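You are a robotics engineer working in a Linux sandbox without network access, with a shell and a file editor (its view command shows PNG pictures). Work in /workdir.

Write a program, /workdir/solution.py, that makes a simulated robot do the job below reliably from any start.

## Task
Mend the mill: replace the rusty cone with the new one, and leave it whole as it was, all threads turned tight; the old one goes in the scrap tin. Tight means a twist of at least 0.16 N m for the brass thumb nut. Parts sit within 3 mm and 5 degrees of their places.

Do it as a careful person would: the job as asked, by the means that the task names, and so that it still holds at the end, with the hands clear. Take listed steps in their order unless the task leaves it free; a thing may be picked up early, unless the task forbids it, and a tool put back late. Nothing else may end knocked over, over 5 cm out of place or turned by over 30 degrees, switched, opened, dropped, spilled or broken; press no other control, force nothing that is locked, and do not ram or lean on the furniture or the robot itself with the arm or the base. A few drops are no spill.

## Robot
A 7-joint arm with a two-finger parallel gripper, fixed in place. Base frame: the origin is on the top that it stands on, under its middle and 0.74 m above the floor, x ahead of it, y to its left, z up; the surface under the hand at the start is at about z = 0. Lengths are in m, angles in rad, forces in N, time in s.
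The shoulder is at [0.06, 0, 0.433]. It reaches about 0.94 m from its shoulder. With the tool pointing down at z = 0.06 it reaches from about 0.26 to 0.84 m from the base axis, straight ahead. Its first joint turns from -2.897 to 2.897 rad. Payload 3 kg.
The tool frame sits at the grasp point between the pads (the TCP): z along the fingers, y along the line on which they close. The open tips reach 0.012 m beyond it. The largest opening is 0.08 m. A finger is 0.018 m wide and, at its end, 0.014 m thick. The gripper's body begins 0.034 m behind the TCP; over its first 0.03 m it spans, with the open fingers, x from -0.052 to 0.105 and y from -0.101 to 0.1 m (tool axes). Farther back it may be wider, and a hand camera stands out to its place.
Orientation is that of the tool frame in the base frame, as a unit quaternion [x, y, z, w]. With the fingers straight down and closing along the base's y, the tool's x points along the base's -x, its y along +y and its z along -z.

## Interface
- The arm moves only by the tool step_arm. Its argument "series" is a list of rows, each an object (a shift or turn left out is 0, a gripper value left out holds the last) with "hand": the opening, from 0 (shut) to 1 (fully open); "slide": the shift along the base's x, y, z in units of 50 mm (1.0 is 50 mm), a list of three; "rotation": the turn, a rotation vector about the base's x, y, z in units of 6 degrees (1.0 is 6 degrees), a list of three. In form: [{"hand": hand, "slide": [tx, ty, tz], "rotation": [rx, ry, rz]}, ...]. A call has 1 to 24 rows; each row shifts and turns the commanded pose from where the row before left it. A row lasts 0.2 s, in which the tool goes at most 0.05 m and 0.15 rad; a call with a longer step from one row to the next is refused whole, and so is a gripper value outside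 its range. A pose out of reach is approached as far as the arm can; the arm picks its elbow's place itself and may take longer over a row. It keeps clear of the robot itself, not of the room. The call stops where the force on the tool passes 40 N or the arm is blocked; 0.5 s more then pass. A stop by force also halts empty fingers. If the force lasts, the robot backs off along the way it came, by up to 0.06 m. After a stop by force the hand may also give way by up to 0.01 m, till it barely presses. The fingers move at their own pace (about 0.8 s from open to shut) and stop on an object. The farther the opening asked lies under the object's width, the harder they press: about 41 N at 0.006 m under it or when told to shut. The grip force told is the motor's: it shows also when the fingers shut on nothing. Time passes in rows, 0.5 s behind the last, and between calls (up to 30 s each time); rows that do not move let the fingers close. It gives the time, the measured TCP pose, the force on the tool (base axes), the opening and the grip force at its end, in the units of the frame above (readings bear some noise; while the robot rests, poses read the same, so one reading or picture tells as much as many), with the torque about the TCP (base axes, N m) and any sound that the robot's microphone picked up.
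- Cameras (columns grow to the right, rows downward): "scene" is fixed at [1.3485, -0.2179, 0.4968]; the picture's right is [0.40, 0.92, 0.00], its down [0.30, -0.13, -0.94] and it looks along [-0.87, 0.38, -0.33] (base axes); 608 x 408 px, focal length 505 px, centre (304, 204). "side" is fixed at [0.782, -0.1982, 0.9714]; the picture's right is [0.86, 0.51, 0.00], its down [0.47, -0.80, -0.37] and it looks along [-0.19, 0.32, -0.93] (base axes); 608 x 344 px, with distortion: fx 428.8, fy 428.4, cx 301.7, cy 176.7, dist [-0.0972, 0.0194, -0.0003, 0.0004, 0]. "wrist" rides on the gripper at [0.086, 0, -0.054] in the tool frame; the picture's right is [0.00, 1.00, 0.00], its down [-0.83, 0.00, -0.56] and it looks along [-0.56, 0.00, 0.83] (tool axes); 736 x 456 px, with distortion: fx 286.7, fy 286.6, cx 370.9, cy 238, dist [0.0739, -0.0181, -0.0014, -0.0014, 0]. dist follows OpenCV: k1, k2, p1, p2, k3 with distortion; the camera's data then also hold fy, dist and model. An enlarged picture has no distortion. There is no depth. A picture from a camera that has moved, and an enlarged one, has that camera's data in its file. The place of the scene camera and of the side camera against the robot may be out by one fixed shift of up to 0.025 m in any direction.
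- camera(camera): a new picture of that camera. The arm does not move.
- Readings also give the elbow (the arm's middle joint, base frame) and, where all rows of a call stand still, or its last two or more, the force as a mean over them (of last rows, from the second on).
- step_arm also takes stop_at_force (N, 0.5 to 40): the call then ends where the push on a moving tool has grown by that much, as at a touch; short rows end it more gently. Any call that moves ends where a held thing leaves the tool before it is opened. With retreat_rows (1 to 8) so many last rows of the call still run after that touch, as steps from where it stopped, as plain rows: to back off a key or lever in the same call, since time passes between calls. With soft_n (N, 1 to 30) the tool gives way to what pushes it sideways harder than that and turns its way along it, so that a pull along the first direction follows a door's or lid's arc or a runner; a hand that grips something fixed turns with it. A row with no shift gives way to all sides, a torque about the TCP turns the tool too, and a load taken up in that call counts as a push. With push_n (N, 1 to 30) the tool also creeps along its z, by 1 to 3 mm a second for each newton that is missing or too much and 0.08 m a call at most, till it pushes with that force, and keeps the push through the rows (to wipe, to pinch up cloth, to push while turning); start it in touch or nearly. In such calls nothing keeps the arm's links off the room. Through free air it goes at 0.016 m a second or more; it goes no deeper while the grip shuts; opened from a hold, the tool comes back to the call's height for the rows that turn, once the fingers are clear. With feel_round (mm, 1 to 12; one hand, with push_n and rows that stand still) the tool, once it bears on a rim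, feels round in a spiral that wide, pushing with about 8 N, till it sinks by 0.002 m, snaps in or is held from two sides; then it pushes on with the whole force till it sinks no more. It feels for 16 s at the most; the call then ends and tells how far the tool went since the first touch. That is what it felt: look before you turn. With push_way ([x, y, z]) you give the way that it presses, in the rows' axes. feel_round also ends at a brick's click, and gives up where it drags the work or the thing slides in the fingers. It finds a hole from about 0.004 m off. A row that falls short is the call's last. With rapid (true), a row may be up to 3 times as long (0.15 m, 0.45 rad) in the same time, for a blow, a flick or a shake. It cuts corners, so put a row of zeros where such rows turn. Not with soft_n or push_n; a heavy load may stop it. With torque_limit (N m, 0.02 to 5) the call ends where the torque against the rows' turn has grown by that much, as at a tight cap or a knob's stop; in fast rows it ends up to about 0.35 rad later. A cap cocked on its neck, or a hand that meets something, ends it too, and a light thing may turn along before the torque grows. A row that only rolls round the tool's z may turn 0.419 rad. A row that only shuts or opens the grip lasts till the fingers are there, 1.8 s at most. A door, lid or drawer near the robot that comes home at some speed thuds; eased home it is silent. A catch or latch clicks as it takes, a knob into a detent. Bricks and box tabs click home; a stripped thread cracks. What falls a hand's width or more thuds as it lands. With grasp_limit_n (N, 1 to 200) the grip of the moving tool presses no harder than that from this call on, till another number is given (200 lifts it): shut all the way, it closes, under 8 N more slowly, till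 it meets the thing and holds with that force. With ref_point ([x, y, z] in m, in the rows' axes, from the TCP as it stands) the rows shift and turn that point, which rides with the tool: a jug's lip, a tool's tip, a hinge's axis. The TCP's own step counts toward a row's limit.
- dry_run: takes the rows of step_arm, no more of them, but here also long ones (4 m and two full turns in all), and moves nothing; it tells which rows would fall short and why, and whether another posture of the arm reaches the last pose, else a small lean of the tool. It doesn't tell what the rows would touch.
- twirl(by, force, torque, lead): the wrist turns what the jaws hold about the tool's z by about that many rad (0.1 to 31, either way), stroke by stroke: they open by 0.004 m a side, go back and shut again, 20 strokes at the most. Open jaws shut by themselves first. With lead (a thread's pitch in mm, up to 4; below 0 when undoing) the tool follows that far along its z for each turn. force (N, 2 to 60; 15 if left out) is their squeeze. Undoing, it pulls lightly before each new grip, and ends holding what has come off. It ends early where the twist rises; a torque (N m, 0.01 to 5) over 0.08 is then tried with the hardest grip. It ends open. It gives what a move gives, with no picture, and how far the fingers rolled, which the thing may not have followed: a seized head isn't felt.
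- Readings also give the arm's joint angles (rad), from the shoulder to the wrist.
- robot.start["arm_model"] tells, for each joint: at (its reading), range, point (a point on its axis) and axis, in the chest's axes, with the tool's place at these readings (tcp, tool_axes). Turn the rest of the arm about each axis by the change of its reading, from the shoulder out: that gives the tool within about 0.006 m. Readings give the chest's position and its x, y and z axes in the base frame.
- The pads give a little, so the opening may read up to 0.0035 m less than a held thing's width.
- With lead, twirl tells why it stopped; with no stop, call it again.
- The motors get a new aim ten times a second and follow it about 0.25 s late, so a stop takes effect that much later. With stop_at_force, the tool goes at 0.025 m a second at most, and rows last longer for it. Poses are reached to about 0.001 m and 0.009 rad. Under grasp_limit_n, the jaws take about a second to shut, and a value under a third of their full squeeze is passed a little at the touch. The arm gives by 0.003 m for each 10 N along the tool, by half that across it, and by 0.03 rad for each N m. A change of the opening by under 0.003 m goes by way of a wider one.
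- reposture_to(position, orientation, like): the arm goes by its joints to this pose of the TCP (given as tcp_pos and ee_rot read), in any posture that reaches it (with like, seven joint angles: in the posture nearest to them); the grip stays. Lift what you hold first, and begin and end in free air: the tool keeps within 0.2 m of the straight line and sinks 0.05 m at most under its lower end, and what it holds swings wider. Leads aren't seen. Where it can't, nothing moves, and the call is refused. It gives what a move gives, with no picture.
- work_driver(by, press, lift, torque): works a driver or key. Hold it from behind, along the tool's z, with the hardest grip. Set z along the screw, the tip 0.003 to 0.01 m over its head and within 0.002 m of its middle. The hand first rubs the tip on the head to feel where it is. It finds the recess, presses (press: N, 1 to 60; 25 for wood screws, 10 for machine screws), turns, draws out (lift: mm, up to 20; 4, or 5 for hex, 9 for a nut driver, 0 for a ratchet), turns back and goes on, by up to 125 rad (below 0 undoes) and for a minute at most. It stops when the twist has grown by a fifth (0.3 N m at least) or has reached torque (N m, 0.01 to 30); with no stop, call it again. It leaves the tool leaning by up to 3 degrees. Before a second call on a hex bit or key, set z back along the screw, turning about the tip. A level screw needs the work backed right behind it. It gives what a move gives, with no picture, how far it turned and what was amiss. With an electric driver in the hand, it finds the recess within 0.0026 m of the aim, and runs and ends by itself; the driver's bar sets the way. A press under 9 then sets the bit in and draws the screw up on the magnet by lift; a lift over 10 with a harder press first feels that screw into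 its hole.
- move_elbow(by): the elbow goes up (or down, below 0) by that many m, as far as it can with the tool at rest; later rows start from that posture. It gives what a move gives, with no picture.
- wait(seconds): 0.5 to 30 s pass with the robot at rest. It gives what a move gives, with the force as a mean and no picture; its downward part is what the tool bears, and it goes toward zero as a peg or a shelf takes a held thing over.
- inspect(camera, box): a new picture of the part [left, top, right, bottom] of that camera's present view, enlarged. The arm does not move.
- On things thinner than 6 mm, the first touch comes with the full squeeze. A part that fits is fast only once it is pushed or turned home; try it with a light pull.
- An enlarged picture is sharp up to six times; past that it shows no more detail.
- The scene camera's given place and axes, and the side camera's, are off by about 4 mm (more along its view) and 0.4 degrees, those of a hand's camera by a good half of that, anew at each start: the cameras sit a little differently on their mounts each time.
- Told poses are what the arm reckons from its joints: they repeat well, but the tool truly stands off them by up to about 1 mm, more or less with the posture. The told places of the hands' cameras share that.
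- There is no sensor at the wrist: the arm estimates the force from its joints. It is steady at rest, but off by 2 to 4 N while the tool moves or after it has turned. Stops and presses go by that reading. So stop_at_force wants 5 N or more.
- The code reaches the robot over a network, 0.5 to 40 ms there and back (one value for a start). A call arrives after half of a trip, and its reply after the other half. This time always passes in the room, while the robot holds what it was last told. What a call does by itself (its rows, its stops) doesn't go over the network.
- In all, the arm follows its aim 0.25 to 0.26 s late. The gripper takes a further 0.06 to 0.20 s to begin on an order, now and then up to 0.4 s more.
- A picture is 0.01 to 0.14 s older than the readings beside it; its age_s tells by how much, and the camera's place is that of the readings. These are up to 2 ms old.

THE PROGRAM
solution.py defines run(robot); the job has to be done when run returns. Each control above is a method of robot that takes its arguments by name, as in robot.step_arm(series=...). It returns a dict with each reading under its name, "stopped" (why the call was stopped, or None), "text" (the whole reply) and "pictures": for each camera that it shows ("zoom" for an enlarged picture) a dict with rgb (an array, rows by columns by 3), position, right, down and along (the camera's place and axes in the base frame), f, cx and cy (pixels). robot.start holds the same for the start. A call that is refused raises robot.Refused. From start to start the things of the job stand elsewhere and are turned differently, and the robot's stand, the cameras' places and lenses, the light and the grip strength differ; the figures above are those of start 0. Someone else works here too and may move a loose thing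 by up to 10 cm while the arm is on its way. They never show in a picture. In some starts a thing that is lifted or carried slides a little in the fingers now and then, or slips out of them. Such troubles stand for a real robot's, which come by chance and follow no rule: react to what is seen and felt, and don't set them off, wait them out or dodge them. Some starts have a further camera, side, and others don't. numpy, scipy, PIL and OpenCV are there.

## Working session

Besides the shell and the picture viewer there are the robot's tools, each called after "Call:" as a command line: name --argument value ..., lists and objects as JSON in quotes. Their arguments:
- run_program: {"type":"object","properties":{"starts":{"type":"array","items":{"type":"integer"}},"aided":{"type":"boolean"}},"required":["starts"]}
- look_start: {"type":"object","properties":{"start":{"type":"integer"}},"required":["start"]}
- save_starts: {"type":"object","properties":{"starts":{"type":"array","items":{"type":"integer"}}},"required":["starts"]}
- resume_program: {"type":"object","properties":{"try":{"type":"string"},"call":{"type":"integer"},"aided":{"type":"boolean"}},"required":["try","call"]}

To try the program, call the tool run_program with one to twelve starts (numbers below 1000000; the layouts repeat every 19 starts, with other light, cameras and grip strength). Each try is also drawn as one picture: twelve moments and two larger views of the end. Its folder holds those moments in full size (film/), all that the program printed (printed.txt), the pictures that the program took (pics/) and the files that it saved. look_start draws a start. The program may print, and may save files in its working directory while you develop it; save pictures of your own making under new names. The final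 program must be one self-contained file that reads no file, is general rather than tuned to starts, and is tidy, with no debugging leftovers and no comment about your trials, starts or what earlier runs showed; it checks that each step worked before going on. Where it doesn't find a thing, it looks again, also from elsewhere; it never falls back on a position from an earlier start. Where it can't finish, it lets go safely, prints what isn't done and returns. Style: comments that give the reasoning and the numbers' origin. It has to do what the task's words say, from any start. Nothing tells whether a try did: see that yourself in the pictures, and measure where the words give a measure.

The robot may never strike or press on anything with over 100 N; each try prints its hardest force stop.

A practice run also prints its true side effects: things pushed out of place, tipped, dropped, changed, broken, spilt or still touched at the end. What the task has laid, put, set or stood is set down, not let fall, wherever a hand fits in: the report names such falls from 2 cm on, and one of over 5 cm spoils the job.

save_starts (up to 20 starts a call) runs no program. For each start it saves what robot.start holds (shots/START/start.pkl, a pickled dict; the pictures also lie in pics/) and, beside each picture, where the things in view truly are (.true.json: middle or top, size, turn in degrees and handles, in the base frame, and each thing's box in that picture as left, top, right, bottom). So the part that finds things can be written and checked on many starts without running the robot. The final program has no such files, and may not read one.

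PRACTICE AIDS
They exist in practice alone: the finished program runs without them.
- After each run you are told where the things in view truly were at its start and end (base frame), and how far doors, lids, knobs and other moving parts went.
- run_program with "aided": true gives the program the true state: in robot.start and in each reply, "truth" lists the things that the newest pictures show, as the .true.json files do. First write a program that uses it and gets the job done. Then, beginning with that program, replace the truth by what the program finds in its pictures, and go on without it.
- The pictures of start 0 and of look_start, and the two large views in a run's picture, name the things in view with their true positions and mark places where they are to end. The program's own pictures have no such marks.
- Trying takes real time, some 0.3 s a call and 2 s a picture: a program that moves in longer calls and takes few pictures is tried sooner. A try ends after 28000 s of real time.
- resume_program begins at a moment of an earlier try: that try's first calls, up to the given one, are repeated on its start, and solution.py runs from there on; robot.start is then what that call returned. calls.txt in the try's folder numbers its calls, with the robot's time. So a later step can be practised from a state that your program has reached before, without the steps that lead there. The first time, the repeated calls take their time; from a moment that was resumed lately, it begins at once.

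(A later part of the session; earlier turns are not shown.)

```bash
cd /workdir && sed -n 1,400p src/h_job.py
```

```text
# ---------------------------------------------------------------------------------------------
# The job
# ---------------------------------------------------------------------------------------------

ROLLS = np.array([1.3, -0.8, -2.9])     # ends and middle of the last joint's range, kept 0.7 rad off its stops
STROKE = ROLLS[0] - ROLLS[2]            # how far one grip turns the nut
LEAD = PITCH * STROKE / (2 * np.pi)     # and how far that moves it along the spindle
TWIST = 0.3                             # N m: the 0.16 asked for, with room for the error of the arm's estimate
LOOKOUT = 0.42                          # from this height the camera sees the table for 0.5 m round
BACK = 0.05                             # how far the fingers are drawn back from a part that they have stood up


class Job:
    def __init__(self, robot):
        self.robot, self.arm = robot, Arm(robot)
        self.eyes, self.kin = Eyes(robot, self.arm), self.arm.kin
        self.parts = make_parts()
        self.nut, self.crank, self.lid, self.hopper, self.rusty, self.new, self.tin, self.body = self.parts
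        self.mill, self.mill_yaw = None, 0.0        # the foot of the spindle's axis, and the way the crank points
        self.views, self.table = [], None           # the pictures that fix that axis, and the map round it
        self.hold = None                            # how the part that was last taken sits in the hand
        self.tight = None                           # the height of the tight nut's foot, as felt before undoing it

    # ----- Getting about -----

    def wound(self, yaw, place):
        """The same direction, with the whole turns that bring the last joint nearest to its middle."""
        middle = self.kin.bearing(place) - ROLLS[1]
        return middle + wrap(yaw - middle)

    def in_mill(self, part):
        return part.foot is not None and np.linalg.norm((part.foot - self.mill)[:2]) < 0.008

    def others(self, but):
        return [part for part in self.parts if part is not but and part.foot is not None]

    def solids(self, but, mill=True):
        """The solids that the hand has to miss; without the mill's own if the hand works on it."""
        hollow = but.foot is not None and self.in_tin(but.foot)
        return [solid for part in self.others(but) if mill or not self.in_mill(part)
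                for solid in part.placed(TIN_WALLS if hollow and part is self.tin else None)]

    def judge(self, hold, foot, yaw, solids):
        """The room of hand and forearm with the part at `foot`, and the joints' margin; both 0 if that can't be done.

        The room is a cautious one, below 0 over the leaflet's foot. The limit is its face, which leans back by 27
        degrees: a slope of 0.4 stays clear of that.
        """
        tcp = hold.tcp(foot, yaw)
        postures = [self.kin.posture(at(tcp, z), yaw, hold.lean) for z in (tcp[2], TALL)]
        if any(q is None for q in postures) or headroom(tcp[2], hold.lean) < 0:
            return 0.0, 0.0
        hand, forearm = hand_balls(tcp, yaw, hold.lean, hold.opening), self.kin.forearm(postures[0])
        room, limit = (min(self.table.clearance(*balls, solids, slope) for balls in (hand, forearm))
                       for slope in (0.0, 0.4))
        if limit < 0 or np.any(forearm[0][:, 2] < forearm[1] + 0.01):
            return 0.0, 0.0
        return room, min(map(self.kin.margin, postures))

    def travel(self, place, yaw, lean=0.0):
        """Straight up, then across to above `place`, as low as lets the hand and its load clear everything."""
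        arm, hangs = self.arm, self.hold.hangs if self.arm.holding else 0.0
        legs = [(*arm.aim[:2], arm.yaw, arm.lean), (*place[:2], yaw, lean)]
        if abs(lean - arm.lean) > 0.01 and abs(yaw - arm.yaw) > 0.5:        # only the upright hand can turn all round
            legs[1:1] = [(*self.within_reach(at(leg, 0))[:2], leg[2], 0.0) for leg in legs if abs(leg[3]) > 0.01]
        way = np.vstack([np.linspace(start, end, 12) for start, end in zip(legs, legs[1:])])
        # The finger tips clear the crank's knob (0.197 m) by 0.035 m, and a load clears the spindle by 8 mm.
        height = max(0.245, SPINDLE_TOP + 0.008 + hangs)
        if np.abs(way[:, 3]).max() > deg(47):       # the wrist then hangs lower than the fingers
            height = TALL + 0.1
        elif (self.table.lookup(self.table.air, way).min() < 0.09
              or min(self.table.clearance(*hand_balls(at(pose, height), *pose[2:], 0.05), []) for pose in way) < 0.02):
            height = TALL + max(0.02, hangs)
        if arm.aim[2] < height - 0.002:
            arm.move(at(arm.aim, height), speed=0.08)
        for leg in legs[1:]:
            arm.move(at(leg, height), *leg[2:])
            arm.raise_elbow()

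    def within_reach(self, place):
        """The nearest place at which the hand can turn all round: 0.4 to 0.66 m from the shoulder's axis.

        It also stays within 0.34 m of the mill: the camera sweeps 0.13 m more, and the wall may be only 0.5 m off.
        """
        off = at(place - self.mill, 0)
        place = place - off * (1 - 0.34 / max(np.linalg.norm(off), 0.34))
        distance = np.clip(np.linalg.norm((place - self.kin.shoulder)[:2]), 0.4, 0.66)
        return at(self.kin.shoulder + distance * heading(self.kin.bearing(place)), place[2])

    def stand_over(self, place):
        """Take the hand as nearly over that place as it can turn all round; a long way leads round the robot."""
        start, goal = self.kin.bearing(self.arm.aim), self.kin.bearing(place)
        for way in np.linspace(start, goal, int(abs(goal - start) / 1.2) + 2)[1:-1]:
            self.travel(self.kin.shoulder + 0.5 * heading(way), way)
        self.travel(self.within_reach(place), goal)
        return self.arm.aim

    def attempt(self, action):
        """Gives what the action gives; False, with the hand back up, if the empty hand is blocked on its way."""
        try:
            return action()
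        except Blocked:
            if self.arm.holding:
                raise
            self.arm.line(at(self.arm.aim, TALL + 0.05), speed=0.05)
            return False

    def orbit(self, place):
        """Three enlarged pictures of that place, taken at a slant of 40 degrees from three sides."""
        arm, pictures, height = self.arm, [], TALL + 0.02
        arm.move(at(arm.aim, max(arm.aim[2], height)))
        back = min(0.67 * (height - place[2]), 0.55 * np.linalg.norm((place - self.kin.shoulder)[:2]))
        for way in self.kin.bearing(place) - ROLLS[1] + np.array([1.8, 0, -1.8]):
            view = self.within_reach(at(place, height) - back * heading(way))
            yaw = self.wound(np.arctan2(*(place - view)[1::-1]), view)
            arm.move(view, np.clip(yaw, *self.kin.bearing(view) - ROLLS[::2] + [-0.3, 0.3]), 0.0)
            arm.raise_elbow()
            pictures.append(self.eyes.zoom(ring(place + UP * 0.02, 0.07), 0.01, finest=1700))
        return pictures

    def all_round(self, place, take):
        """Three pictures from that place, which between them see all sides."""
        arm, pictures = self.arm, []
        arm.move(place, lean=0.0)
        yaws = self.kin.bearing(place) - ROLLS
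        for yaw in sorted(yaws, reverse=bool(arm.yaw > yaws[1])):
            arm.roll(yaw - arm.yaw, pace=0.25)
            pictures.append(take())
        if place[2] > TALL:
            arm.raise_elbow()
        return pictures

    # ----- Finding things -----

    def find_mill(self):
        """Its blue lid marks it. Look round from where the hand is, then from over other parts of the table."""
        arm = self.arm
        for place in [arm.aim] + [at(self.kin.shoulder + 0.5 * heading(way), LOOKOUT) for way in (0, 0.7, -0.7)]:
            pictures, centre = self.all_round(place, self.eyes.look), at(place, self.lid.seat)
            for foot, _ in sightings(pictures, LID_EDGES[::3], upright(0), centre, reach=0.55, step=0.004, cap=30):
                self.mill, self.views = at(foot, 0), []
                arm.move(at(foot, arm.aim[2]), self.wound(arm.yaw, foot))
                if self.calibrate(TALL + 0.01):
                    return
                arm.move(at(foot, LOOKOUT))
        raise Trouble("the mill was not found")

    def calibrate(self, height):
        """Look at the mill from all sides at this height; this fixes its axis and the camera's error."""
        outline = ring(self.mill + UP * self.lid.seat, 0.046), ring(self.mill + UP * 0.19, 0.015)
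        self.views += self.all_round(at(self.mill, height), lambda: self.eyes.zoom(np.vstack(outline), 0.012))
        axis = self.eyes.calibrate(self.views, self.mill + UP * self.nut.seat, self.mill + UP * self.lid.seat)
        if axis is None:
            return False
        self.mill = self.body.foot = at(axis, 0)
        self.mill_yaw = best_yaw(self.views[:3], CRANK_ARM, self.mill + UP * self.crank.seat)
        for part in self.parts[:5]:
            part.foot, part.yaw = self.mill + UP * part.seat, self.mill_yaw
        return True

    def blanked(self, pictures, but=None):
        """The pictures without the things whose places are known. The tin stays, as things may lie in it."""
        for picture in pictures:
            for hull in [hull for part in self.others(but) if part is not self.tin for hull in part.hulls()]:
                picture.blank(hull)
        return pictures

    def standing(self, part, pictures, centre, reach):
        """Likely poses (foot, axes) of the tin or of a standing cone on the table, best first."""
        # The tin is large and pale against the wood; a cone's bore is small, and black in bright steel.
        edges, step, cap = (TIN_OUTLINE, 0.006, 20) if part is self.tin else (CONE_BORE[::2], 0.002, 120)
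        found = sightings(pictures, edges, upright(part.turns), centre, reach, step, cap, count=30)
        return [pose for pose in found if self.table.lookup(self.table.top, pose[0])][:2]

    def survey(self):
        """Find and measure the mill, map the table, and find the tin and the new cone on it."""
        self.find_mill()
        pictures = self.all_round(at(self.mill, LOOKOUT), self.eyes.look)
        self.body.yaw = best_yaw(pictures, BODY_EDGES, self.mill, high=np.pi / 2)
        self.table = Table(self.mill, self.blanked(pictures))
        for part in (self.tin, self.new):
            for foot, axes in self.standing(part, pictures, self.mill, 0.48)[:1]:
                part.foot, part.yaw = foot, yaw_of(axes)
            self.find(part, lambda: self.glance(part), self.mill)
        self.table.update([self.tin, self.new])
        self.travel(self.mill, self.kin.bearing(self.mill) - ROLLS[1])
        self.arm.fingers(0.05)
        if not self.calibrate(0.215):       # the tips just over the knob: near views fix the axis to under 1 mm
            raise Trouble("the mill could not be measured")

    def close_look(self, part, place, pictures, reach=0.03):
        """The pose of the part at that place, in a list, from the pictures and three more; empty if it isn't there."""
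        slanted = self.attempt(lambda: self.orbit(place)) or []
        if place[2] < 0.05:     # it isn't on the mill
            self.blanked(slanted, part)
        found = locate(pictures + slanted, part.shape, place, reach, sink=0.0035)
        log('   close look', part.name, place, [round(pose[0], 2) for pose in found[:3]])
        # A part shows some 0.7 of its outline, the mirroring cone 0.5 or more; other things mostly match less.
        return [(foot, axes) for share, foot, axes in found[:1] if share > (0.48 if part is self.new else 0.53)]

    def on_mill(self, part, pictures):
        """Poses of a part that has fallen back onto the mill. On the spindle it is in reach of the usual grip."""
        foot = self.mill + UP * (NUT_REST if part is self.nut else part.seat)
        if part is self.hopper:
            yield from self.close_look(part, foot, pictures)
        if not (part is self.new and self.in_mill(self.rusty)):
            yield foot, turn(UP * (best_yaw(pictures, CRANK_ARM, foot) if part is self.crank else part.yaw))
        if part.shape is CONE_SHAPE and not self.in_mill(self.hopper):
            yield from self.close_look(part, at(foot, BOX_TOP), pictures, 0.06)

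    def whereabouts(self, part, place):
        """Poses at which a part lost near `place` may be. When they are used up, it looks again from farther off."""
        # Circles of 0.15 m round a lattice of 0.2 m leave no gaps. The arm reaches the table from 0.26 to 0.84 m.
        steps = [i * heading(0) + j * heading(np.pi / 3) for i, j in product(range(-2, 3), repeat=2)]
        centres, seen = at(place, 0) + 0.2 * np.array(sorted(steps, key=np.linalg.norm)), []
        nearest = np.linalg.norm(centres - self.mill, axis=1).argmin()
        for index, centre in enumerate(centres):
            distance = np.linalg.norm((centre - self.kin.shoulder)[:2])
            on_table = self.table.lookup(self.table.signed(self.table.top), centre) > -0.05
            if not (on_table and 0.2 < distance < 0.9 and np.linalg.norm(centre - self.mill) < 0.5):
                continue
            pictures = self.all_round(at(self.stand_over(centre), 0.33), lambda: self.eyes.zoom(ring(centre, 0.15), 0))
            if part is self.tin:
                yield from self.standing(part, self.blanked(pictures, part), centre, 0.15)
                continue
            if index == nearest:
                yield from self.on_mill(part, pictures)
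            for share, foot, axes in locate(self.blanked(pictures, part), part.shape, centre, 0.15, sink=0.012)[:3]:
                middle = foot + axes @ part.shape.middle
                if share > 0.47 and all(np.linalg.norm(middle - other) > 0.025 for other in seen):
                    seen.append(middle)
                    for pose in self.close_look(part, at(middle, TIN_FLOOR * self.in_tin(middle)), pictures):
                        yield pose
                        seen.pop()      # it is there, but the hand failed: look at it anew from the next place

    def find(self, part, confirm, place=None):
        """Try `confirm` with the part where it was last seen, then wherever it may be, till that gives True.

        A part that has fallen over is first stood up, and one that no grip can get at is first pushed into the clear.
        The rusty cone is left alone if it has fallen into the tin.
        """
        last_yaw = part.yaw
        for tries in range(10):
            if part.foot is not None:
                if self.attempt(confirm):
                    return
                place = part.foot
            say("looking for the", part.name)
            for foot, axes in self.whereabouts(part, place):
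                stands = axes[2, 2] > np.cos(deg(5))
                if stands and not part.turns:       # a round part's turn doesn't show: keep the one last known
                    axes = axes @ turn(UP * (last_yaw - yaw_of(axes)))
                part.foot, part.yaw = foot, yaw_of(axes)
                log('   pose', part.name, foot, 'tilt %.0f' % np.degrees(np.arccos(axes[2, 2]))); tr(self.arm, part.name)
                if part is self.rusty and self.in_tin(foot + axes @ part.shape.middle):
                    return
                if stands and self.attempt(confirm):
                    return
                if part is self.tin or stands and self.in_mill(part):
                    continue
                if self.rescue(part, foot, axes) or self.attempt(lambda: self.shove(part, foot, axes)):
                    # Look at it anew; but what still can't be taken after six tries may be something else.
                    if part.foot is not None or tries < 6:
                        place = self.arm.aim
                        break
            else:
                break
        part.foot = None
        raise Trouble("the %s was not found in a pose in which it can be taken" % part.name)

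    def glance(self, part):
        """Look at a thing from above; True if it is where it is taken to be."""
        self.stand_over(part.foot)
        return self.eyes.check(part, 0.015)

    # ----- Picking up and setting down -----

    def roomiest(self, hold, foot, options, solids):
        """Of these (yaw, cost) for the hand with the part at `foot`, the best for room and for the joints; or None.

        25 mm of room and 0.6 rad of margin are enough, and count alike; a unit of cost weighs as 2 mm.
        """
        ranked = []
        for yaw, cost in options:
            yaw = self.wound(yaw, foot)
            room, ease = self.judge(hold, foot, yaw, solids)
            if ease:
                ranked.append((min(room, 0.025) + 0.04 * min(ease, 0.6) - 0.002 * cost, yaw))
        log('   best yaw', hold.part.name, ranked and np.round(max(ranked), 3))
        return max(ranked)[1] if ranked else None

    def way_to_grip(self, hold, foot, yaw, solids):
        """The hand's yaw for taking a part in that pose: the usual one if it has room, else the roomiest; or None."""
        if hold.part.turns:
            options = [(yaw + turned, turned / 2) for turned in (0, np.pi)]
        else:
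            cost = 8 if hold.part.twist else 3      # taken again as it was before, it can go back turned as it was
            options = [(yaw - hold.part.twist + turned, turned and cost) for turned in np.arange(24) * deg(15)]
        return self.roomiest(hold, foot, options, solids)

    def pick(self, part, lean):
        """Take the part from where it is taken to be. False if it isn't there, or if the hand has no room."""
        arm, hold, mounted = self.arm, Hold(part, lean), self.in_mill(part)
        solids = self.solids(part, not mounted)
        yaw = self.way_to_grip(hold, part.foot, part.yaw, solids)
        if yaw is None:
            return False
        self.travel(hold.tcp(part.foot, yaw), yaw, lean)
        arm.fingers(hold.opening)
        # Loose things get moved, so look on the way down: from 0.1 m, then with the tips just clear of it.
        for above, span in () if mounted else ((0.1, 0.012), (0.035, 0.004)):
            arm.move(hold.tcp(part.foot, yaw) + UP * above, yaw, speed=0.1)
            seen = part.yaw
            if not self.eyes.check(part, span):
                return False
            yaw += part.yaw - seen
            if not self.judge(hold, part.foot, yaw, solids)[1]:
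                return False
        hold.twist = part.twist = wrap(part.yaw - yaw)
        if not self.grasp(hold, hold.tcp(part.foot, yaw), yaw):
            return False
        if mounted and part is self.nut and not self.nut_is_free():     # on the spindle it may have caught the thread
            self.unscrew(NUT_REST)
        return True

    def grasp(self, hold, tcp, yaw, aside=0.0):
        """Come down round the part, or by way of `aside`, and shut the fingers.

        False if they land on something, or read more than the pads' give of 3 mm off the part's width.
        """
        arm = self.arm
        arm.move(tcp + aside + UP * 0.035, yaw, speed=0.1)
        arm.settle(arm.aim, 0.001)
        if arm.touch(tcp[2], force=8, speed=0.015):
            st(arm, 'touched')
            if arm.p[2] > tcp[2] + 0.006:       # half of the grip's depth
                return False
            tcp = at(tcp, arm.p[2] + 0.002)
        if np.any(aside):
            arm.line(tcp, speed=0.02)
        arm.settle(tcp)
        if abs(arm.fingers(0) - hold.width) > min(0.003, hold.width / 2):
            st(arm, 'width')
            arm.fingers(hold.opening)
            return False
        self.take(hold)
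        return True

    def take(self, hold):
        self.hold, hold.part.foot = hold, None
        self.arm.take(hold.part)

    def rescues(self, part, foot, axes):
        """Ways (yaw, hold when taken, hold when set down) to stand up a part in any pose; the best first.

        The fingers close along the level line about which it has tipped, so leaning the hand back stands it up.
        """
        way, count, plans = np.arctan2(axes[1, 2], axes[0, 2]), 2, []
        if abs(axes[2, 2]) > np.cos(deg(7)):        # upright or upside down: any level line will do
            way, count = yaw_of(axes), 4 if part.turns else 12
        leans, solids = deg(np.arange(-70, 81, 2.5)), self.solids(part)
        ground = BOX_TOP if foot[2] + (part.shape.points @ axes[2]).min() > 0.07 else 0.0
        for yaw in self.wound(way + np.arange(count) * 2 * np.pi / count, foot):
            tilt, local = np.arctan2(axes[:, 2] @ heading(yaw), axes[2, 2]), turn(-UP * yaw) @ axes
            twist = yaw_of(turn([0, -tilt, 0]) @ local)     # the part's turn against the hand, once it stands
            grip = part.spare_grip(tilt, twist)
            point = turn([0, tilt, 0]) @ grip.point
            point[2] = max(point[2], ground + CORNER - foot[2])
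            hull = part.shape.points @ local.T - point
            for lean in leans[np.abs(wrap(leans - tilt - grip.lean)) <= grip.slack]:
                body = HAND[:, :3] @ hand_axes(0, lean).T
                if np.any(np.linalg.norm(hull[:, None] - body, axis=-1) < HAND[:, 3]):      # it would land on the part
                    continue
                first = Hold(part, lean, grip._replace(point=point))
                room, ease = self.judge(first, foot, yaw, solids)
                for last in leans if ease else ():
                    swing, left = turn([0, last - lean, 0]), abs(wrap(tilt + last - lean))
                    height, rights = max(-(hull @ swing[2]).min(), CORNER), left < part.shape.rights
                    # It has to fall upright; failing that it is turned onto its side, or only moved to a clear place.
                    rests = last == lean or abs(left - np.pi / 2) < deg(15) and abs(tilt) > deg(135)
                    if (rights or rests) and headroom(height, last) > 0:
                        then = Hold(part, last, grip._replace(point=at(swing @ point, height)), twist)
                        then.hangs, then.rights = np.linalg.norm(hull, axis=1).max(), rights
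                        # The tilt that is left counts most; odd leans, little room and strained joints 0.3 each.
                        cost = left + (not rights) + 0.15 * (abs(lean - part.grip.lean) + abs(last - part.grip.lean))
                        plans.append((cost - 15 * min(room, 0.02) - 0.5 * min(ease, 0.6), yaw, first, then))
        return [plan[1:] for plan in sorted(plans, key=lambda plan: plan[0])]

    def rescue(self, part, foot, axes):
        """Take a part that leans, lies or is hemmed in, and stand it in a clear place. False if no grip has room."""
        arm, tried = self.arm, []
        for yaw, first, then in self.rescues(part, foot, axes):
            # Finding a place is slow, so only eight ways are tried, and none much like another.
            if len(tried) == 8 or any(abs(then.lean - lean) < deg(8) and abs(yaw - way) < 0.1 for way, lean in tried):
                continue
            tried.append((yaw, then.lean))
            # What can't be stood up at once is given a quarter turn as well, for a better chance the next time.
            wish = yaw if then.rights else self.wound(yaw + np.pi / 2, foot)
```

```bash
cd /workdir && sed -n 400,803p src/h_job.py
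```

```text
            wish = yaw if then.rights else self.wound(yaw + np.pi / 2, foot)
            log('   askew', part.name, 'yaw, lean, last', np.degrees([yaw, first.lean, then.lean]), first.tcp(foot, yaw), then.grip)
            if self.parking_place(then, wish):
                break
        else:
            return False

        def take():
            tcp = first.tcp(foot, yaw)
            self.travel(tcp, yaw, first.lean)
            arm.fingers(first.opening + 0.006)
            arm.move(tcp + UP * 0.06, speed=0.1)
            overhangs = part is self.hopper and abs(axes[2, 2]) < 0.7       # the lying hopper's rim: enter by its mouth
            return self.grasp(then, tcp, yaw, overhangs * 0.01 * at(axes[:, 2], 0))

        part.foot = None
        if not self.attempt(take):
            return True
        outward = at(foot - self.mill, 0)
        if 0.06 < np.linalg.norm(outward) < 0.12:       # its edge may lie under the board that tops the box
            arm.move(arm.aim + 0.012 * (outward / np.linalg.norm(outward) + UP), speed=0.03)
        self.park(wish)
        arm.move(arm.aim - BACK * arm.R[:, 2], speed=0.03)      # out along the fingers: the part may lean on them
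        return True

    def shoves(self, part, points):
        """Ways (TCPs along the stroke, yaw, lean) to push the part with these corners into the clear; best first."""
        table, solids, middle, ranked = self.table, self.solids(part), at(points.mean(0), 0), []
        for way, length in product(map(heading, self.body.yaw + np.arange(36) * deg(10)), (0.07, 0.035, 0.02)):
            before, *after = [table.clearance(points + step * way, 0, solids) for step in np.linspace(0, length, 4)]
            goal, across = middle + length * way, np.cross(UP, way)
            # It may slide along what it lies against, within the map's 4 mm, but has to end on open wood.
            if min(after) > min(before, 0.005) - 0.004 and table.lookup(table.room, goal) > 0.03:
                merit = length + min(after[-1], 0.05) + 0.3 * min(np.linalg.norm(goal - self.mill), 0.2)
                merit -= 0.3 * np.linalg.norm(goal - self.within_reach(goal))
                # The fingers are 0.01 m thick to their middle, and come down 0.01 m behind it.
                steps = np.linspace(-0.02, length - 0.01, 3) + ((points - middle) @ way).min()
                # A push off its middle turns it more than it moves it, but that too gets it away from a wall.
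                for side, share in [(across, 0.0), *product((across, -across), (0.4, 0.8))]:
                    start = middle + side * share * ((points - middle) @ side).max()
                    ranked.append((merit - 0.06 * share, start + np.outer(steps, way)))
        itself = [Solid(x, y, 0.0, z) for x, y, z in points[::3]]
        # The tips pass just over the table, or else over the mill's plate.
        heights = [height for height in CORNER + np.array([0.002, 0.012]) if height < points[:, 2].max() + 0.005]
        poses = product(heights, self.kin.bearing(middle) - np.linspace(*ROLLS[::2], 17), deg([0, 25, -25, 45, -45]))
        poses = [pose for pose in poses if self.kin.posture(middle + UP * pose[0], *pose[1:]) is not None]
        poses.sort(key=lambda pose: (pose[0], abs(pose[2])))        # low and upright is best
        strokes = np.array([stroke for _, stroke in sorted(ranked, key=lambda plan: -plan[0])]).reshape(-1, 3, 3)
        rooms = [table.clearance(*hand_balls(strokes[:, 0] + UP * height, yaw, lean, 0.0), solids + itself, 0.4)
                 for height, yaw, lean in poses]
        for index, pose in np.argwhere(np.transpose(rooms) > 0.002)[:1500]:     # judging more would take minutes
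            height, yaw, lean = poses[pose]
            hold = Hold(part, lean, Grip(UP * height, 0.0, 0.0))
            if all(self.judge(hold, place, yaw, solids)[1] for place in strokes[index][::-1]):
                yield strokes[index] + UP * height, yaw, lean

    def shove(self, part, foot, axes):
        """Push a part along the table with the shut fingers. False if there is no room for that."""
        arm, plans = self.arm, self.shoves(part, foot + part.shape.points @ axes.T) if foot[2] < 0.06 else []
        for stroke, yaw, lean in plans:
            log('   shove', part.name, stroke[0], stroke[-1], np.degrees([yaw, lean]))
            part.foot = None
            self.travel(stroke[0], yaw, lean)
            arm.fingers(0, 15)
            arm.move(stroke[0] + UP * 0.06, speed=0.1)
            if not arm.touch(stroke[0][2], force=8, speed=0.015):
                arm.line(stroke[-1], speed=0.02, eased=False, stop_at_force=10)
            st(arm, 'shoved')
            return True
        return False

    def let_go(self, height):
        """Open the fingers round a part that stands at this height, and note where it does."""
        arm, part = self.arm, self.hold.part
        part.foot, part.yaw = at(self.hold.foot(arm.p, arm.yaw), height), arm.yaw + self.hold.twist
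        arm.fingers(self.hold.opening)

    def set_down(self, foot, yaw, early=0.005):
        """Stand the held part there, with the hand at that yaw. False if it bears too high by more than `early`."""
        arm, hold = self.arm, self.hold
        tcp = hold.tcp(foot, yaw)
        self.travel(tcp, yaw, hold.lean)
        arm.move(tcp + UP * 0.05)
        # Fast down to where it would bear if it had slid as far as it can, then slowly.
        if arm.touch(tcp[2] + hold.part.depth + 0.005, force=8, speed=0.02):
            if arm.p[2] > tcp[2] + hold.part.depth + early:
                return False
        elif not arm.touch(tcp[2] - 0.012):
            return False
        self.let_go(foot[2])
        return True

    def parking_place(self, hold, start):
        """A place on bare wood and a yaw of the hand, where the held part and the hand both have room; or None."""
        part, table, solids, ranked = hold.part, self.table, self.solids(hold.part), []
        if self.in_mill(self.rusty):        # it will stand in the tin by the time the part is picked up again
            solids.append(Solid(*self.tin.foot[:2], 0.015, TIN_FLOOR + self.rusty.height))
        feet = grid(self.mill, 0.34, 0.015).reshape(-1, 3)
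        feet = feet[table.lookup(table.room, feet) > 0.02]
        feet = feet[table.lookup(table.air, np.linspace(feet, self.mill, 12)).min(0) > 0.04]
        # Merits are in metres of room for the hand. Near the mill is best, but a part that slips must not roll off
        # the table (only the crank can't roll), nor fall onto other things on its way: a cone topples at a nudge.
        merit = 0.1 * np.minimum(table.lookup(table.room, feet), 0.08) - 0.09 * np.linalg.norm(feet - self.mill, axis=1)
        merit += (0.03 if part is self.crank else 0.2) * np.minimum(table.lookup(table.inland, feet), 0.2)
        for other in self.others(part):
            if not self.in_mill(other):
                passes = np.linalg.norm(np.linspace(feet, self.mill, 12) - at(other.foot, 0), axis=-1).min(0)
                merit += (0.07 if other in (self.new, self.tin) else 0.03) * np.minimum(passes, 0.18)
        for way in start + wrap(np.arange(12) * deg(30)):
            tcps = hold.tcp(feet, way)
            room = np.min([table.clearance(*hand_balls(places, way, hold.lean, hold.opening + 0.01), solids)
                           for places in (tcps, tcps - BACK * hand_axes(way, hold.lean)[:, 2])], 0)
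            room = np.minimum(room, table.standing_room(part, feet, way + hold.twist, solids) - 0.005)
            # The joints are at ease with the wrist (0.2 m behind the TCP) 0.42 to 0.7 m from the shoulder's axis.
            wrists = tcps - 0.2 * hand_axes(way, hold.lean)[:, 2] - self.kin.shoulder
            strain = np.maximum(np.abs(np.linalg.norm(wrists[:, :2], axis=1) - 0.56) - 0.14, 0)
            yaws = self.wound(way, feet.T)
            # The less the hand turns, the less the load is swung about.
            scores, room = merit - 0.2 * strain - 0.008 * np.abs(yaws - start), np.minimum(room, 0.025)
            fits = (room > 0.008) & (strain < 0.08) & (np.abs(self.kin.bearing(feet.T) - yaws - ROLLS[1]) < STROKE / 2)
            ranked += [(scores[i] + room[i], room[i], i, yaws[i]) for i in np.flatnonzero(fits)]
        # The forearm and the joints are slow to judge, and can only lower a score: so take the best first.
        best, place, usual = -np.inf, None, Hold(part, part.grip.lean)
        for score, room, i, yaw in sorted(ranked, reverse=True)[:600]:
            if score <= best:
                break
            left, ease = self.judge(hold, feet[i], yaw, solids)
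            score -= max(room - left, 0) + 0.04 * max(0.4 - ease, 0)
            if score > best and left > 0.008 and ease > 0.2:
                again = self.way_to_grip(usual, feet[i], yaw + hold.twist, solids)      # it is picked up there again
                if again is not None and self.judge(usual, feet[i], again, solids)[0] > 0.008:
                    best, place = score, (feet[i], yaw)
        return place

    def park(self, wish=None):
        """Stand the held part on the table, with the hand's yaw near to what it is or to the one wished for."""
        # If it bears too high at a second place as well, nothing is in the way, but it hangs askew in the fingers.
        for early in (0.005, 0.04, 0.04):
            place = self.parking_place(self.hold, self.arm.yaw if wish is None else wish)
            if not place:
                break
            if self.set_down(*place, early):
                return True
            self.table.block(place[0])
        raise Trouble("there is no room to set down the %s" % self.hold.part.name)

    def carry(self, part, deliver, lean=None):
        """Take a part and deliver it, again if it slips out on the way. Gives what `deliver` gives."""
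        lost = None
        for _ in range(6):
            try:
                if not self.arm.holding:
                    self.find(part, lambda: self.pick(part, part.grip.lean if lean is None else lean), lost)
                return deliver() if self.arm.holding else True
            except Dropped as slip:
                say(slip)
                st(self.arm, 'DROP')
                part.yaw, lost = self.arm.yaw + self.hold.twist, self.hold.foot(self.arm.p, self.arm.yaw)
                self.arm.fingers(self.hold.opening)
        raise Trouble("the %s keeps slipping out of the fingers" % part.name)

    # ----- The scrap tin -----

    def in_tin(self, point):
        """True if the point is inside the tin, 8 mm or more from its walls."""
        tin = self.tin
        return tin.foot is not None and np.all(np.abs((point - tin.foot) @ turn(UP * tin.yaw)) < (0.055, 0.045, 0.035))

    def tin_place(self, hold):
        """A place on the tin's floor, as near its middle as the arm's reach allows, and the hand's yaw; or None."""
        tin, ranked = self.tin, []
        inward = -heading(self.kin.bearing(tin.foot))
        for shift in (0.0, 0.024):      # the floor's shorter half is 0.052 m, the cone's radius 0.018 m
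            foot = at(tin.foot + shift * inward, TIN_FLOOR)
            for yaw in self.kin.bearing(foot) - np.linspace(ROLLS[0], ROLLS[2], 15):
                room, ease = self.judge(hold, foot, yaw, self.solids(hold.part))
                if room > 0.005:
                    ranked.append((min(room, 0.03) + 0.04 * min(ease, 0.7) - 0.2 * shift, tuple(foot), yaw))
        return (np.array(max(ranked)[1]), max(ranked)[2]) if ranked else None

    def into_tin(self):
        """Stand the held cone in the tin. False if the tin isn't where it was, or too far for this hold."""
        place = self.tin_place(self.hold)
        if place:
            self.travel(self.hold.tcp(*place), place[1], self.hold.lean)
            place = self.eyes.check(self.tin, 0.015) and self.tin_place(self.hold)
        return bool(place) and self.set_down(*place)

    def scrap(self):
        """Take the rusty cone out and stand it in the tin. Leaning the hand, fingers outward, reaches a far tin."""
        for _ in range(3):
            leans = [lean for lean in deg([0, -15, -30]) if self.tin_place(Hold(self.rusty, lean))]
            if not leans:
                raise Trouble("the hand has no room at the tin")
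            if self.carry(self.rusty, self.into_tin, leans[0]):
                return
            self.carry(self.rusty, self.park)
            self.find(self.tin, lambda: self.glance(self.tin))
            self.table.update([self.tin])
        raise Trouble("the rusty cone could not be set down in the tin")

    # ----- Work on the mill -----

    def thread(self, seat):
        """Lower the held part down the spindle till its foot bears at that height, and let go. False if it sticks."""
        arm, hold, part = self.arm, self.hold, self.hold.part
        # It goes back turned as it was; a round part may be turned otherwise if the hand then has much more room.
        turns = np.arange(part.turns or 24) * 2 * np.pi / (part.turns or 24)
        options = [(self.mill_yaw - hold.twist + turned, 8 * bool(turned and not part.turns)) for turned in turns]
        yaw = self.roomiest(hold, at(self.mill, seat), options, self.solids(part, mill=False))
        if yaw is None:
            return False
        above, height = hold.tcp(at(self.mill, SPINDLE_TOP + part.depth + 0.003), yaw), seat + hold.grip[2]
        self.travel(above, yaw, hold.lean)
        arm.move(above, speed=0.08)
        arm.settle(above)
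        felt = np.inf
        for _ in range(4):
            if arm.p[2] < height + 0.005 or not arm.touch(height + 0.004, force=7, speed=0.008):
                arm.touch(height - 0.008)
            st(arm, 'lower'); log('   above seat %.4f' % (arm.p[2] - height))
            # A part that has slid down in the fingers is seated with the hand still high: it sinks no more.
            if arm.p[2] < height + 0.0015 or felt - 0.0015 < arm.p[2] < height + part.depth - 0.003:
                self.let_go(seat)
                return True
            felt = arm.p[2]
            arm.feel_round(10)
            st(arm, 'feel'); log('   above seat %.4f' % (arm.p[2] - height))
        arm.line(at(above, arm.p[2] + 0.002), yaw, speed=0.02)
        return False

    def height_of(self, part):
        """The height of the foot of the topmost part, felt with a finger tip on each side of the spindle."""
        arm, top, middle = self.arm, part.seat + part.height, self.kin.bearing(self.mill) - ROLLS[1]
        arm.move(at(arm.aim, max(arm.aim[2], top + 0.03)), speed=0.05)
        arm.move(at(self.mill, top + 0.03), middle + wrap(self.mill_yaw - middle, np.pi / 2), 0.0)
        arm.fingers(0.022)      # the square's corners pass between the tips, and the 0.03 m knobs don't
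        arm.touch(top + TIPS - 0.006)
        height = part.seat + arm.p[2] - TIPS - top
        st(arm, 'top'); log('   above seat %.4f' % (height - part.seat), part.name)
        arm.move(arm.aim + UP * 0.002, speed=0.02)
        return height

    def square_cone(self):
        """The cone turns freely. Pinch its square, which stands out of the lid, to face the crank's way."""
        arm = self.arm
        yaw = arm.yaw + wrap(self.mill_yaw - arm.yaw, np.pi / 2)
        for askew in (0.0, 0.5, -0.5):      # pads that meet the corners don't turn it
            arm.roll(yaw + askew - arm.yaw)
            flats = abs(arm.fingers(0, 20) - 0.013) < 0.0012        # the square reads 13 mm over its flats
            st(arm, 'square'); tr(arm, 'new cone')
            if flats:
                arm.roll(yaw - arm.yaw, pace=0.2)
            arm.fingers(0.024)
            if flats:
                return True
        return False

    def mount(self):
        """Put the held part on its seat, and make sure that it is there."""
        part = self.hold.part
        if not self.thread(part.seat):
            return False
        # 5 degrees and 3 mm are allowed; the limits below leave room for the error of the measurement.
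        if part is self.crank:
            self.arm.move(at(self.mill, 0.215), speed=0.05)
            picture = self.eyes.zoom(np.vstack(part.hulls()), 0.01, finest=1700)
            part.yaw = best_yaw([picture], CRANK_ARM, self.mill + UP * part.seat, *self.mill_yaw + deg([-30, 30]))
            log('   crank yaw', np.degrees(wrap(part.yaw - self.mill_yaw))); tr(self.arm, 'crank')
            return abs(wrap(part.yaw - self.mill_yaw)) < deg(3.5) and abs(self.height_of(part) - part.seat) < 0.002
        # The lid lies right only on a seated hopper, and the square shows only on a seated cone.
        return part is not self.lid or (abs(self.height_of(part) - part.seat) < 0.002 and self.square_cone())

    def build(self):
        """Put the parts on the spindle. What doesn't seat comes off again, with the part that it sits on."""
        stack, level = [self.new, self.hopper, self.lid, self.crank], 0
        for _ in range(14):     # the four parts, and five setbacks
            if self.carry(stack[level], self.mount):
                level += 1
                if level == len(stack):
                    return
                continue
            say("the", stack[level].name, "did not seat")
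            self.carry(stack[level], self.park)
            if level > 1:
                level -= 1
                self.carry(stack[level], self.park)
        raise Trouble("the %s does not seat" % stack[level].name)

    def nut_is_free(self):
        """Try the gripped nut with a light pull: 3 mm of the arm's give are 10 N."""
        arm, start, height = self.arm, self.arm.aim, self.arm.p[2]
        arm.line(at(start, height + 0.003), speed=0.01)
        st(arm, 'pull')
        if arm.p[2] > height + 0.002:
            return True
        arm.line(start, speed=0.02)
        return False

    def grip_nut(self, foot, roll, squeeze):
        """Take a new grip on the nut, whose foot is at that height, with the last joint at `roll`."""
        arm = self.arm
        arm.fingers(0.038)      # 4 mm clear of it on each side
        arm.roll(self.kin.bearing(self.mill) - roll - arm.yaw)
        arm.move(at(self.mill, foot + self.nut.grip.point[2]), speed=0.03)
        arm.settle(arm.aim, 0.001)
        if abs(arm.fingers(0, squeeze) - self.nut.grip.width) > 0.003:
            raise Trouble("the fingers did not find the nut")

    def unscrew(self, foot):
        """Turn off the nut, whose foot is at that height, stroke by stroke, and end holding it."""
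        arm, nut = self.arm, self.nut
        for stroke in range(14):        # its six turns are nine strokes; only the first needs the hardest grip
            self.grip_nut(foot, ROLLS[0], 30 if stroke else HARDEST)
            arm.roll(STROKE, LEAD)
            foot = min(foot + LEAD, NUT_REST)
            if foot > NUT_REST - 0.001 and self.nut_is_free():
                arm.fingers(0)
                self.take(Hold(nut, 0.0))
                return
        raise Trouble("the nut did not come off")

    def screw_on(self):
        """Set the nut on the spindle and run it down with a grip of 15 N, which slips at some 0.2 N m."""
        arm, nut = self.arm, self.nut
        for _ in range(3):
            if self.carry(nut, lambda: self.thread(NUT_REST)):
                break
            self.carry(nut, self.park)
        else:
            raise Trouble("the nut does not go on the spindle")
        foot = NUT_REST
        for _ in range(3):
            while foot > self.tight - LEAD / 2:
                self.grip_nut(max(foot, self.tight), ROLLS[2], 15)
                arm.roll(-STROKE, -LEAD, pace=0.3)
                foot -= LEAD
            arm.fingers(0.038)
            foot = self.height_of(nut)
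            if foot < self.tight + PITCH / 2:
                return
        raise Trouble("the nut does not run down the thread")

    def tighten(self):
        """Turn slowly with a hard grip till the twist has risen to TWIST at once, twice in a row.

        The twist is only estimated, and a drift of that estimate can end one stroke but hardly two so early.
        """
        arm, proofs = self.arm, 0
        for _ in range(8):
            # The arm's estimate of the twist drifts least at this end of the last joint's range.
            self.grip_nut(self.tight, ROLLS[2], HARDEST)
            yaw = arm.yaw
            arm.roll(-1.2, pace=0.05, torque_limit=TWIST)
            st(arm, 'tighten'); tr(arm, 'nut', 'crank'); log('   rolled', yaw - arm.yaw, arm.reply['wrist_torque'])
            proofs = proofs + 1 if "torque" in (arm.reply["stopped"] or "") and yaw - arm.yaw < 0.4 else 0
            if proofs >= 2:
                arm.fingers(0.045)
                if abs(self.height_of(self.nut) - self.tight) < PITCH / 2:
                    return
        raise Trouble("the nut did not come tight")

    # ----- The steps -----

    def take_apart(self):
        """Feel how high the tight nut sits, undo it, and stand it and the three parts under it on the table."""
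        self.tight = self.height_of(self.nut)
        self.unscrew(self.tight)
        for part in (self.nut, self.crank, self.lid, self.hopper):
            self.carry(part, self.park)

    def steps(self):
        return [("finding the mill, the tin and the new cone", self.survey),
                ("taking off the nut, the crank, the lid and the hopper", self.take_apart),
                ("putting the rusty cone in the tin", self.scrap),
                ("fitting the new cone, the hopper, the lid and the crank", self.build),
                ("screwing the nut on", self.screw_on),
                ("tightening the nut", self.tighten)]

    def stand_clear(self):
        """Set down what is held, failing that right where the hand is, and take the open hand up and away."""
        arm = self.arm
        with suppress(Trouble, self.robot.Refused):
            if arm.holding:
                self.park()
        with suppress(Trouble, self.robot.Refused):
            if arm.holding:
                arm.touch(0.0, speed=0.01)
        with suppress(Trouble, self.robot.Refused):
            arm.fingers(arm.gap + 0.012)
            arm.move(at(arm.aim, max(arm.aim[2], 0.35)), speed=0.08)


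def run(robot):
    job = Job(robot)
    steps = job.steps()
    try:
        while steps:
            steps[0][1]()
            steps.pop(0)
        say("The mill is mended, its nut is tight, and the rusty cone is in the tin.")
    except Exception as trouble:        # whatever it is, the hand must not be left holding a part in the air
        say("Stopped: %s. Not done: %s." % (trouble, "; ".join(words for words, _ in steps)))
    job.stand_clear()
```

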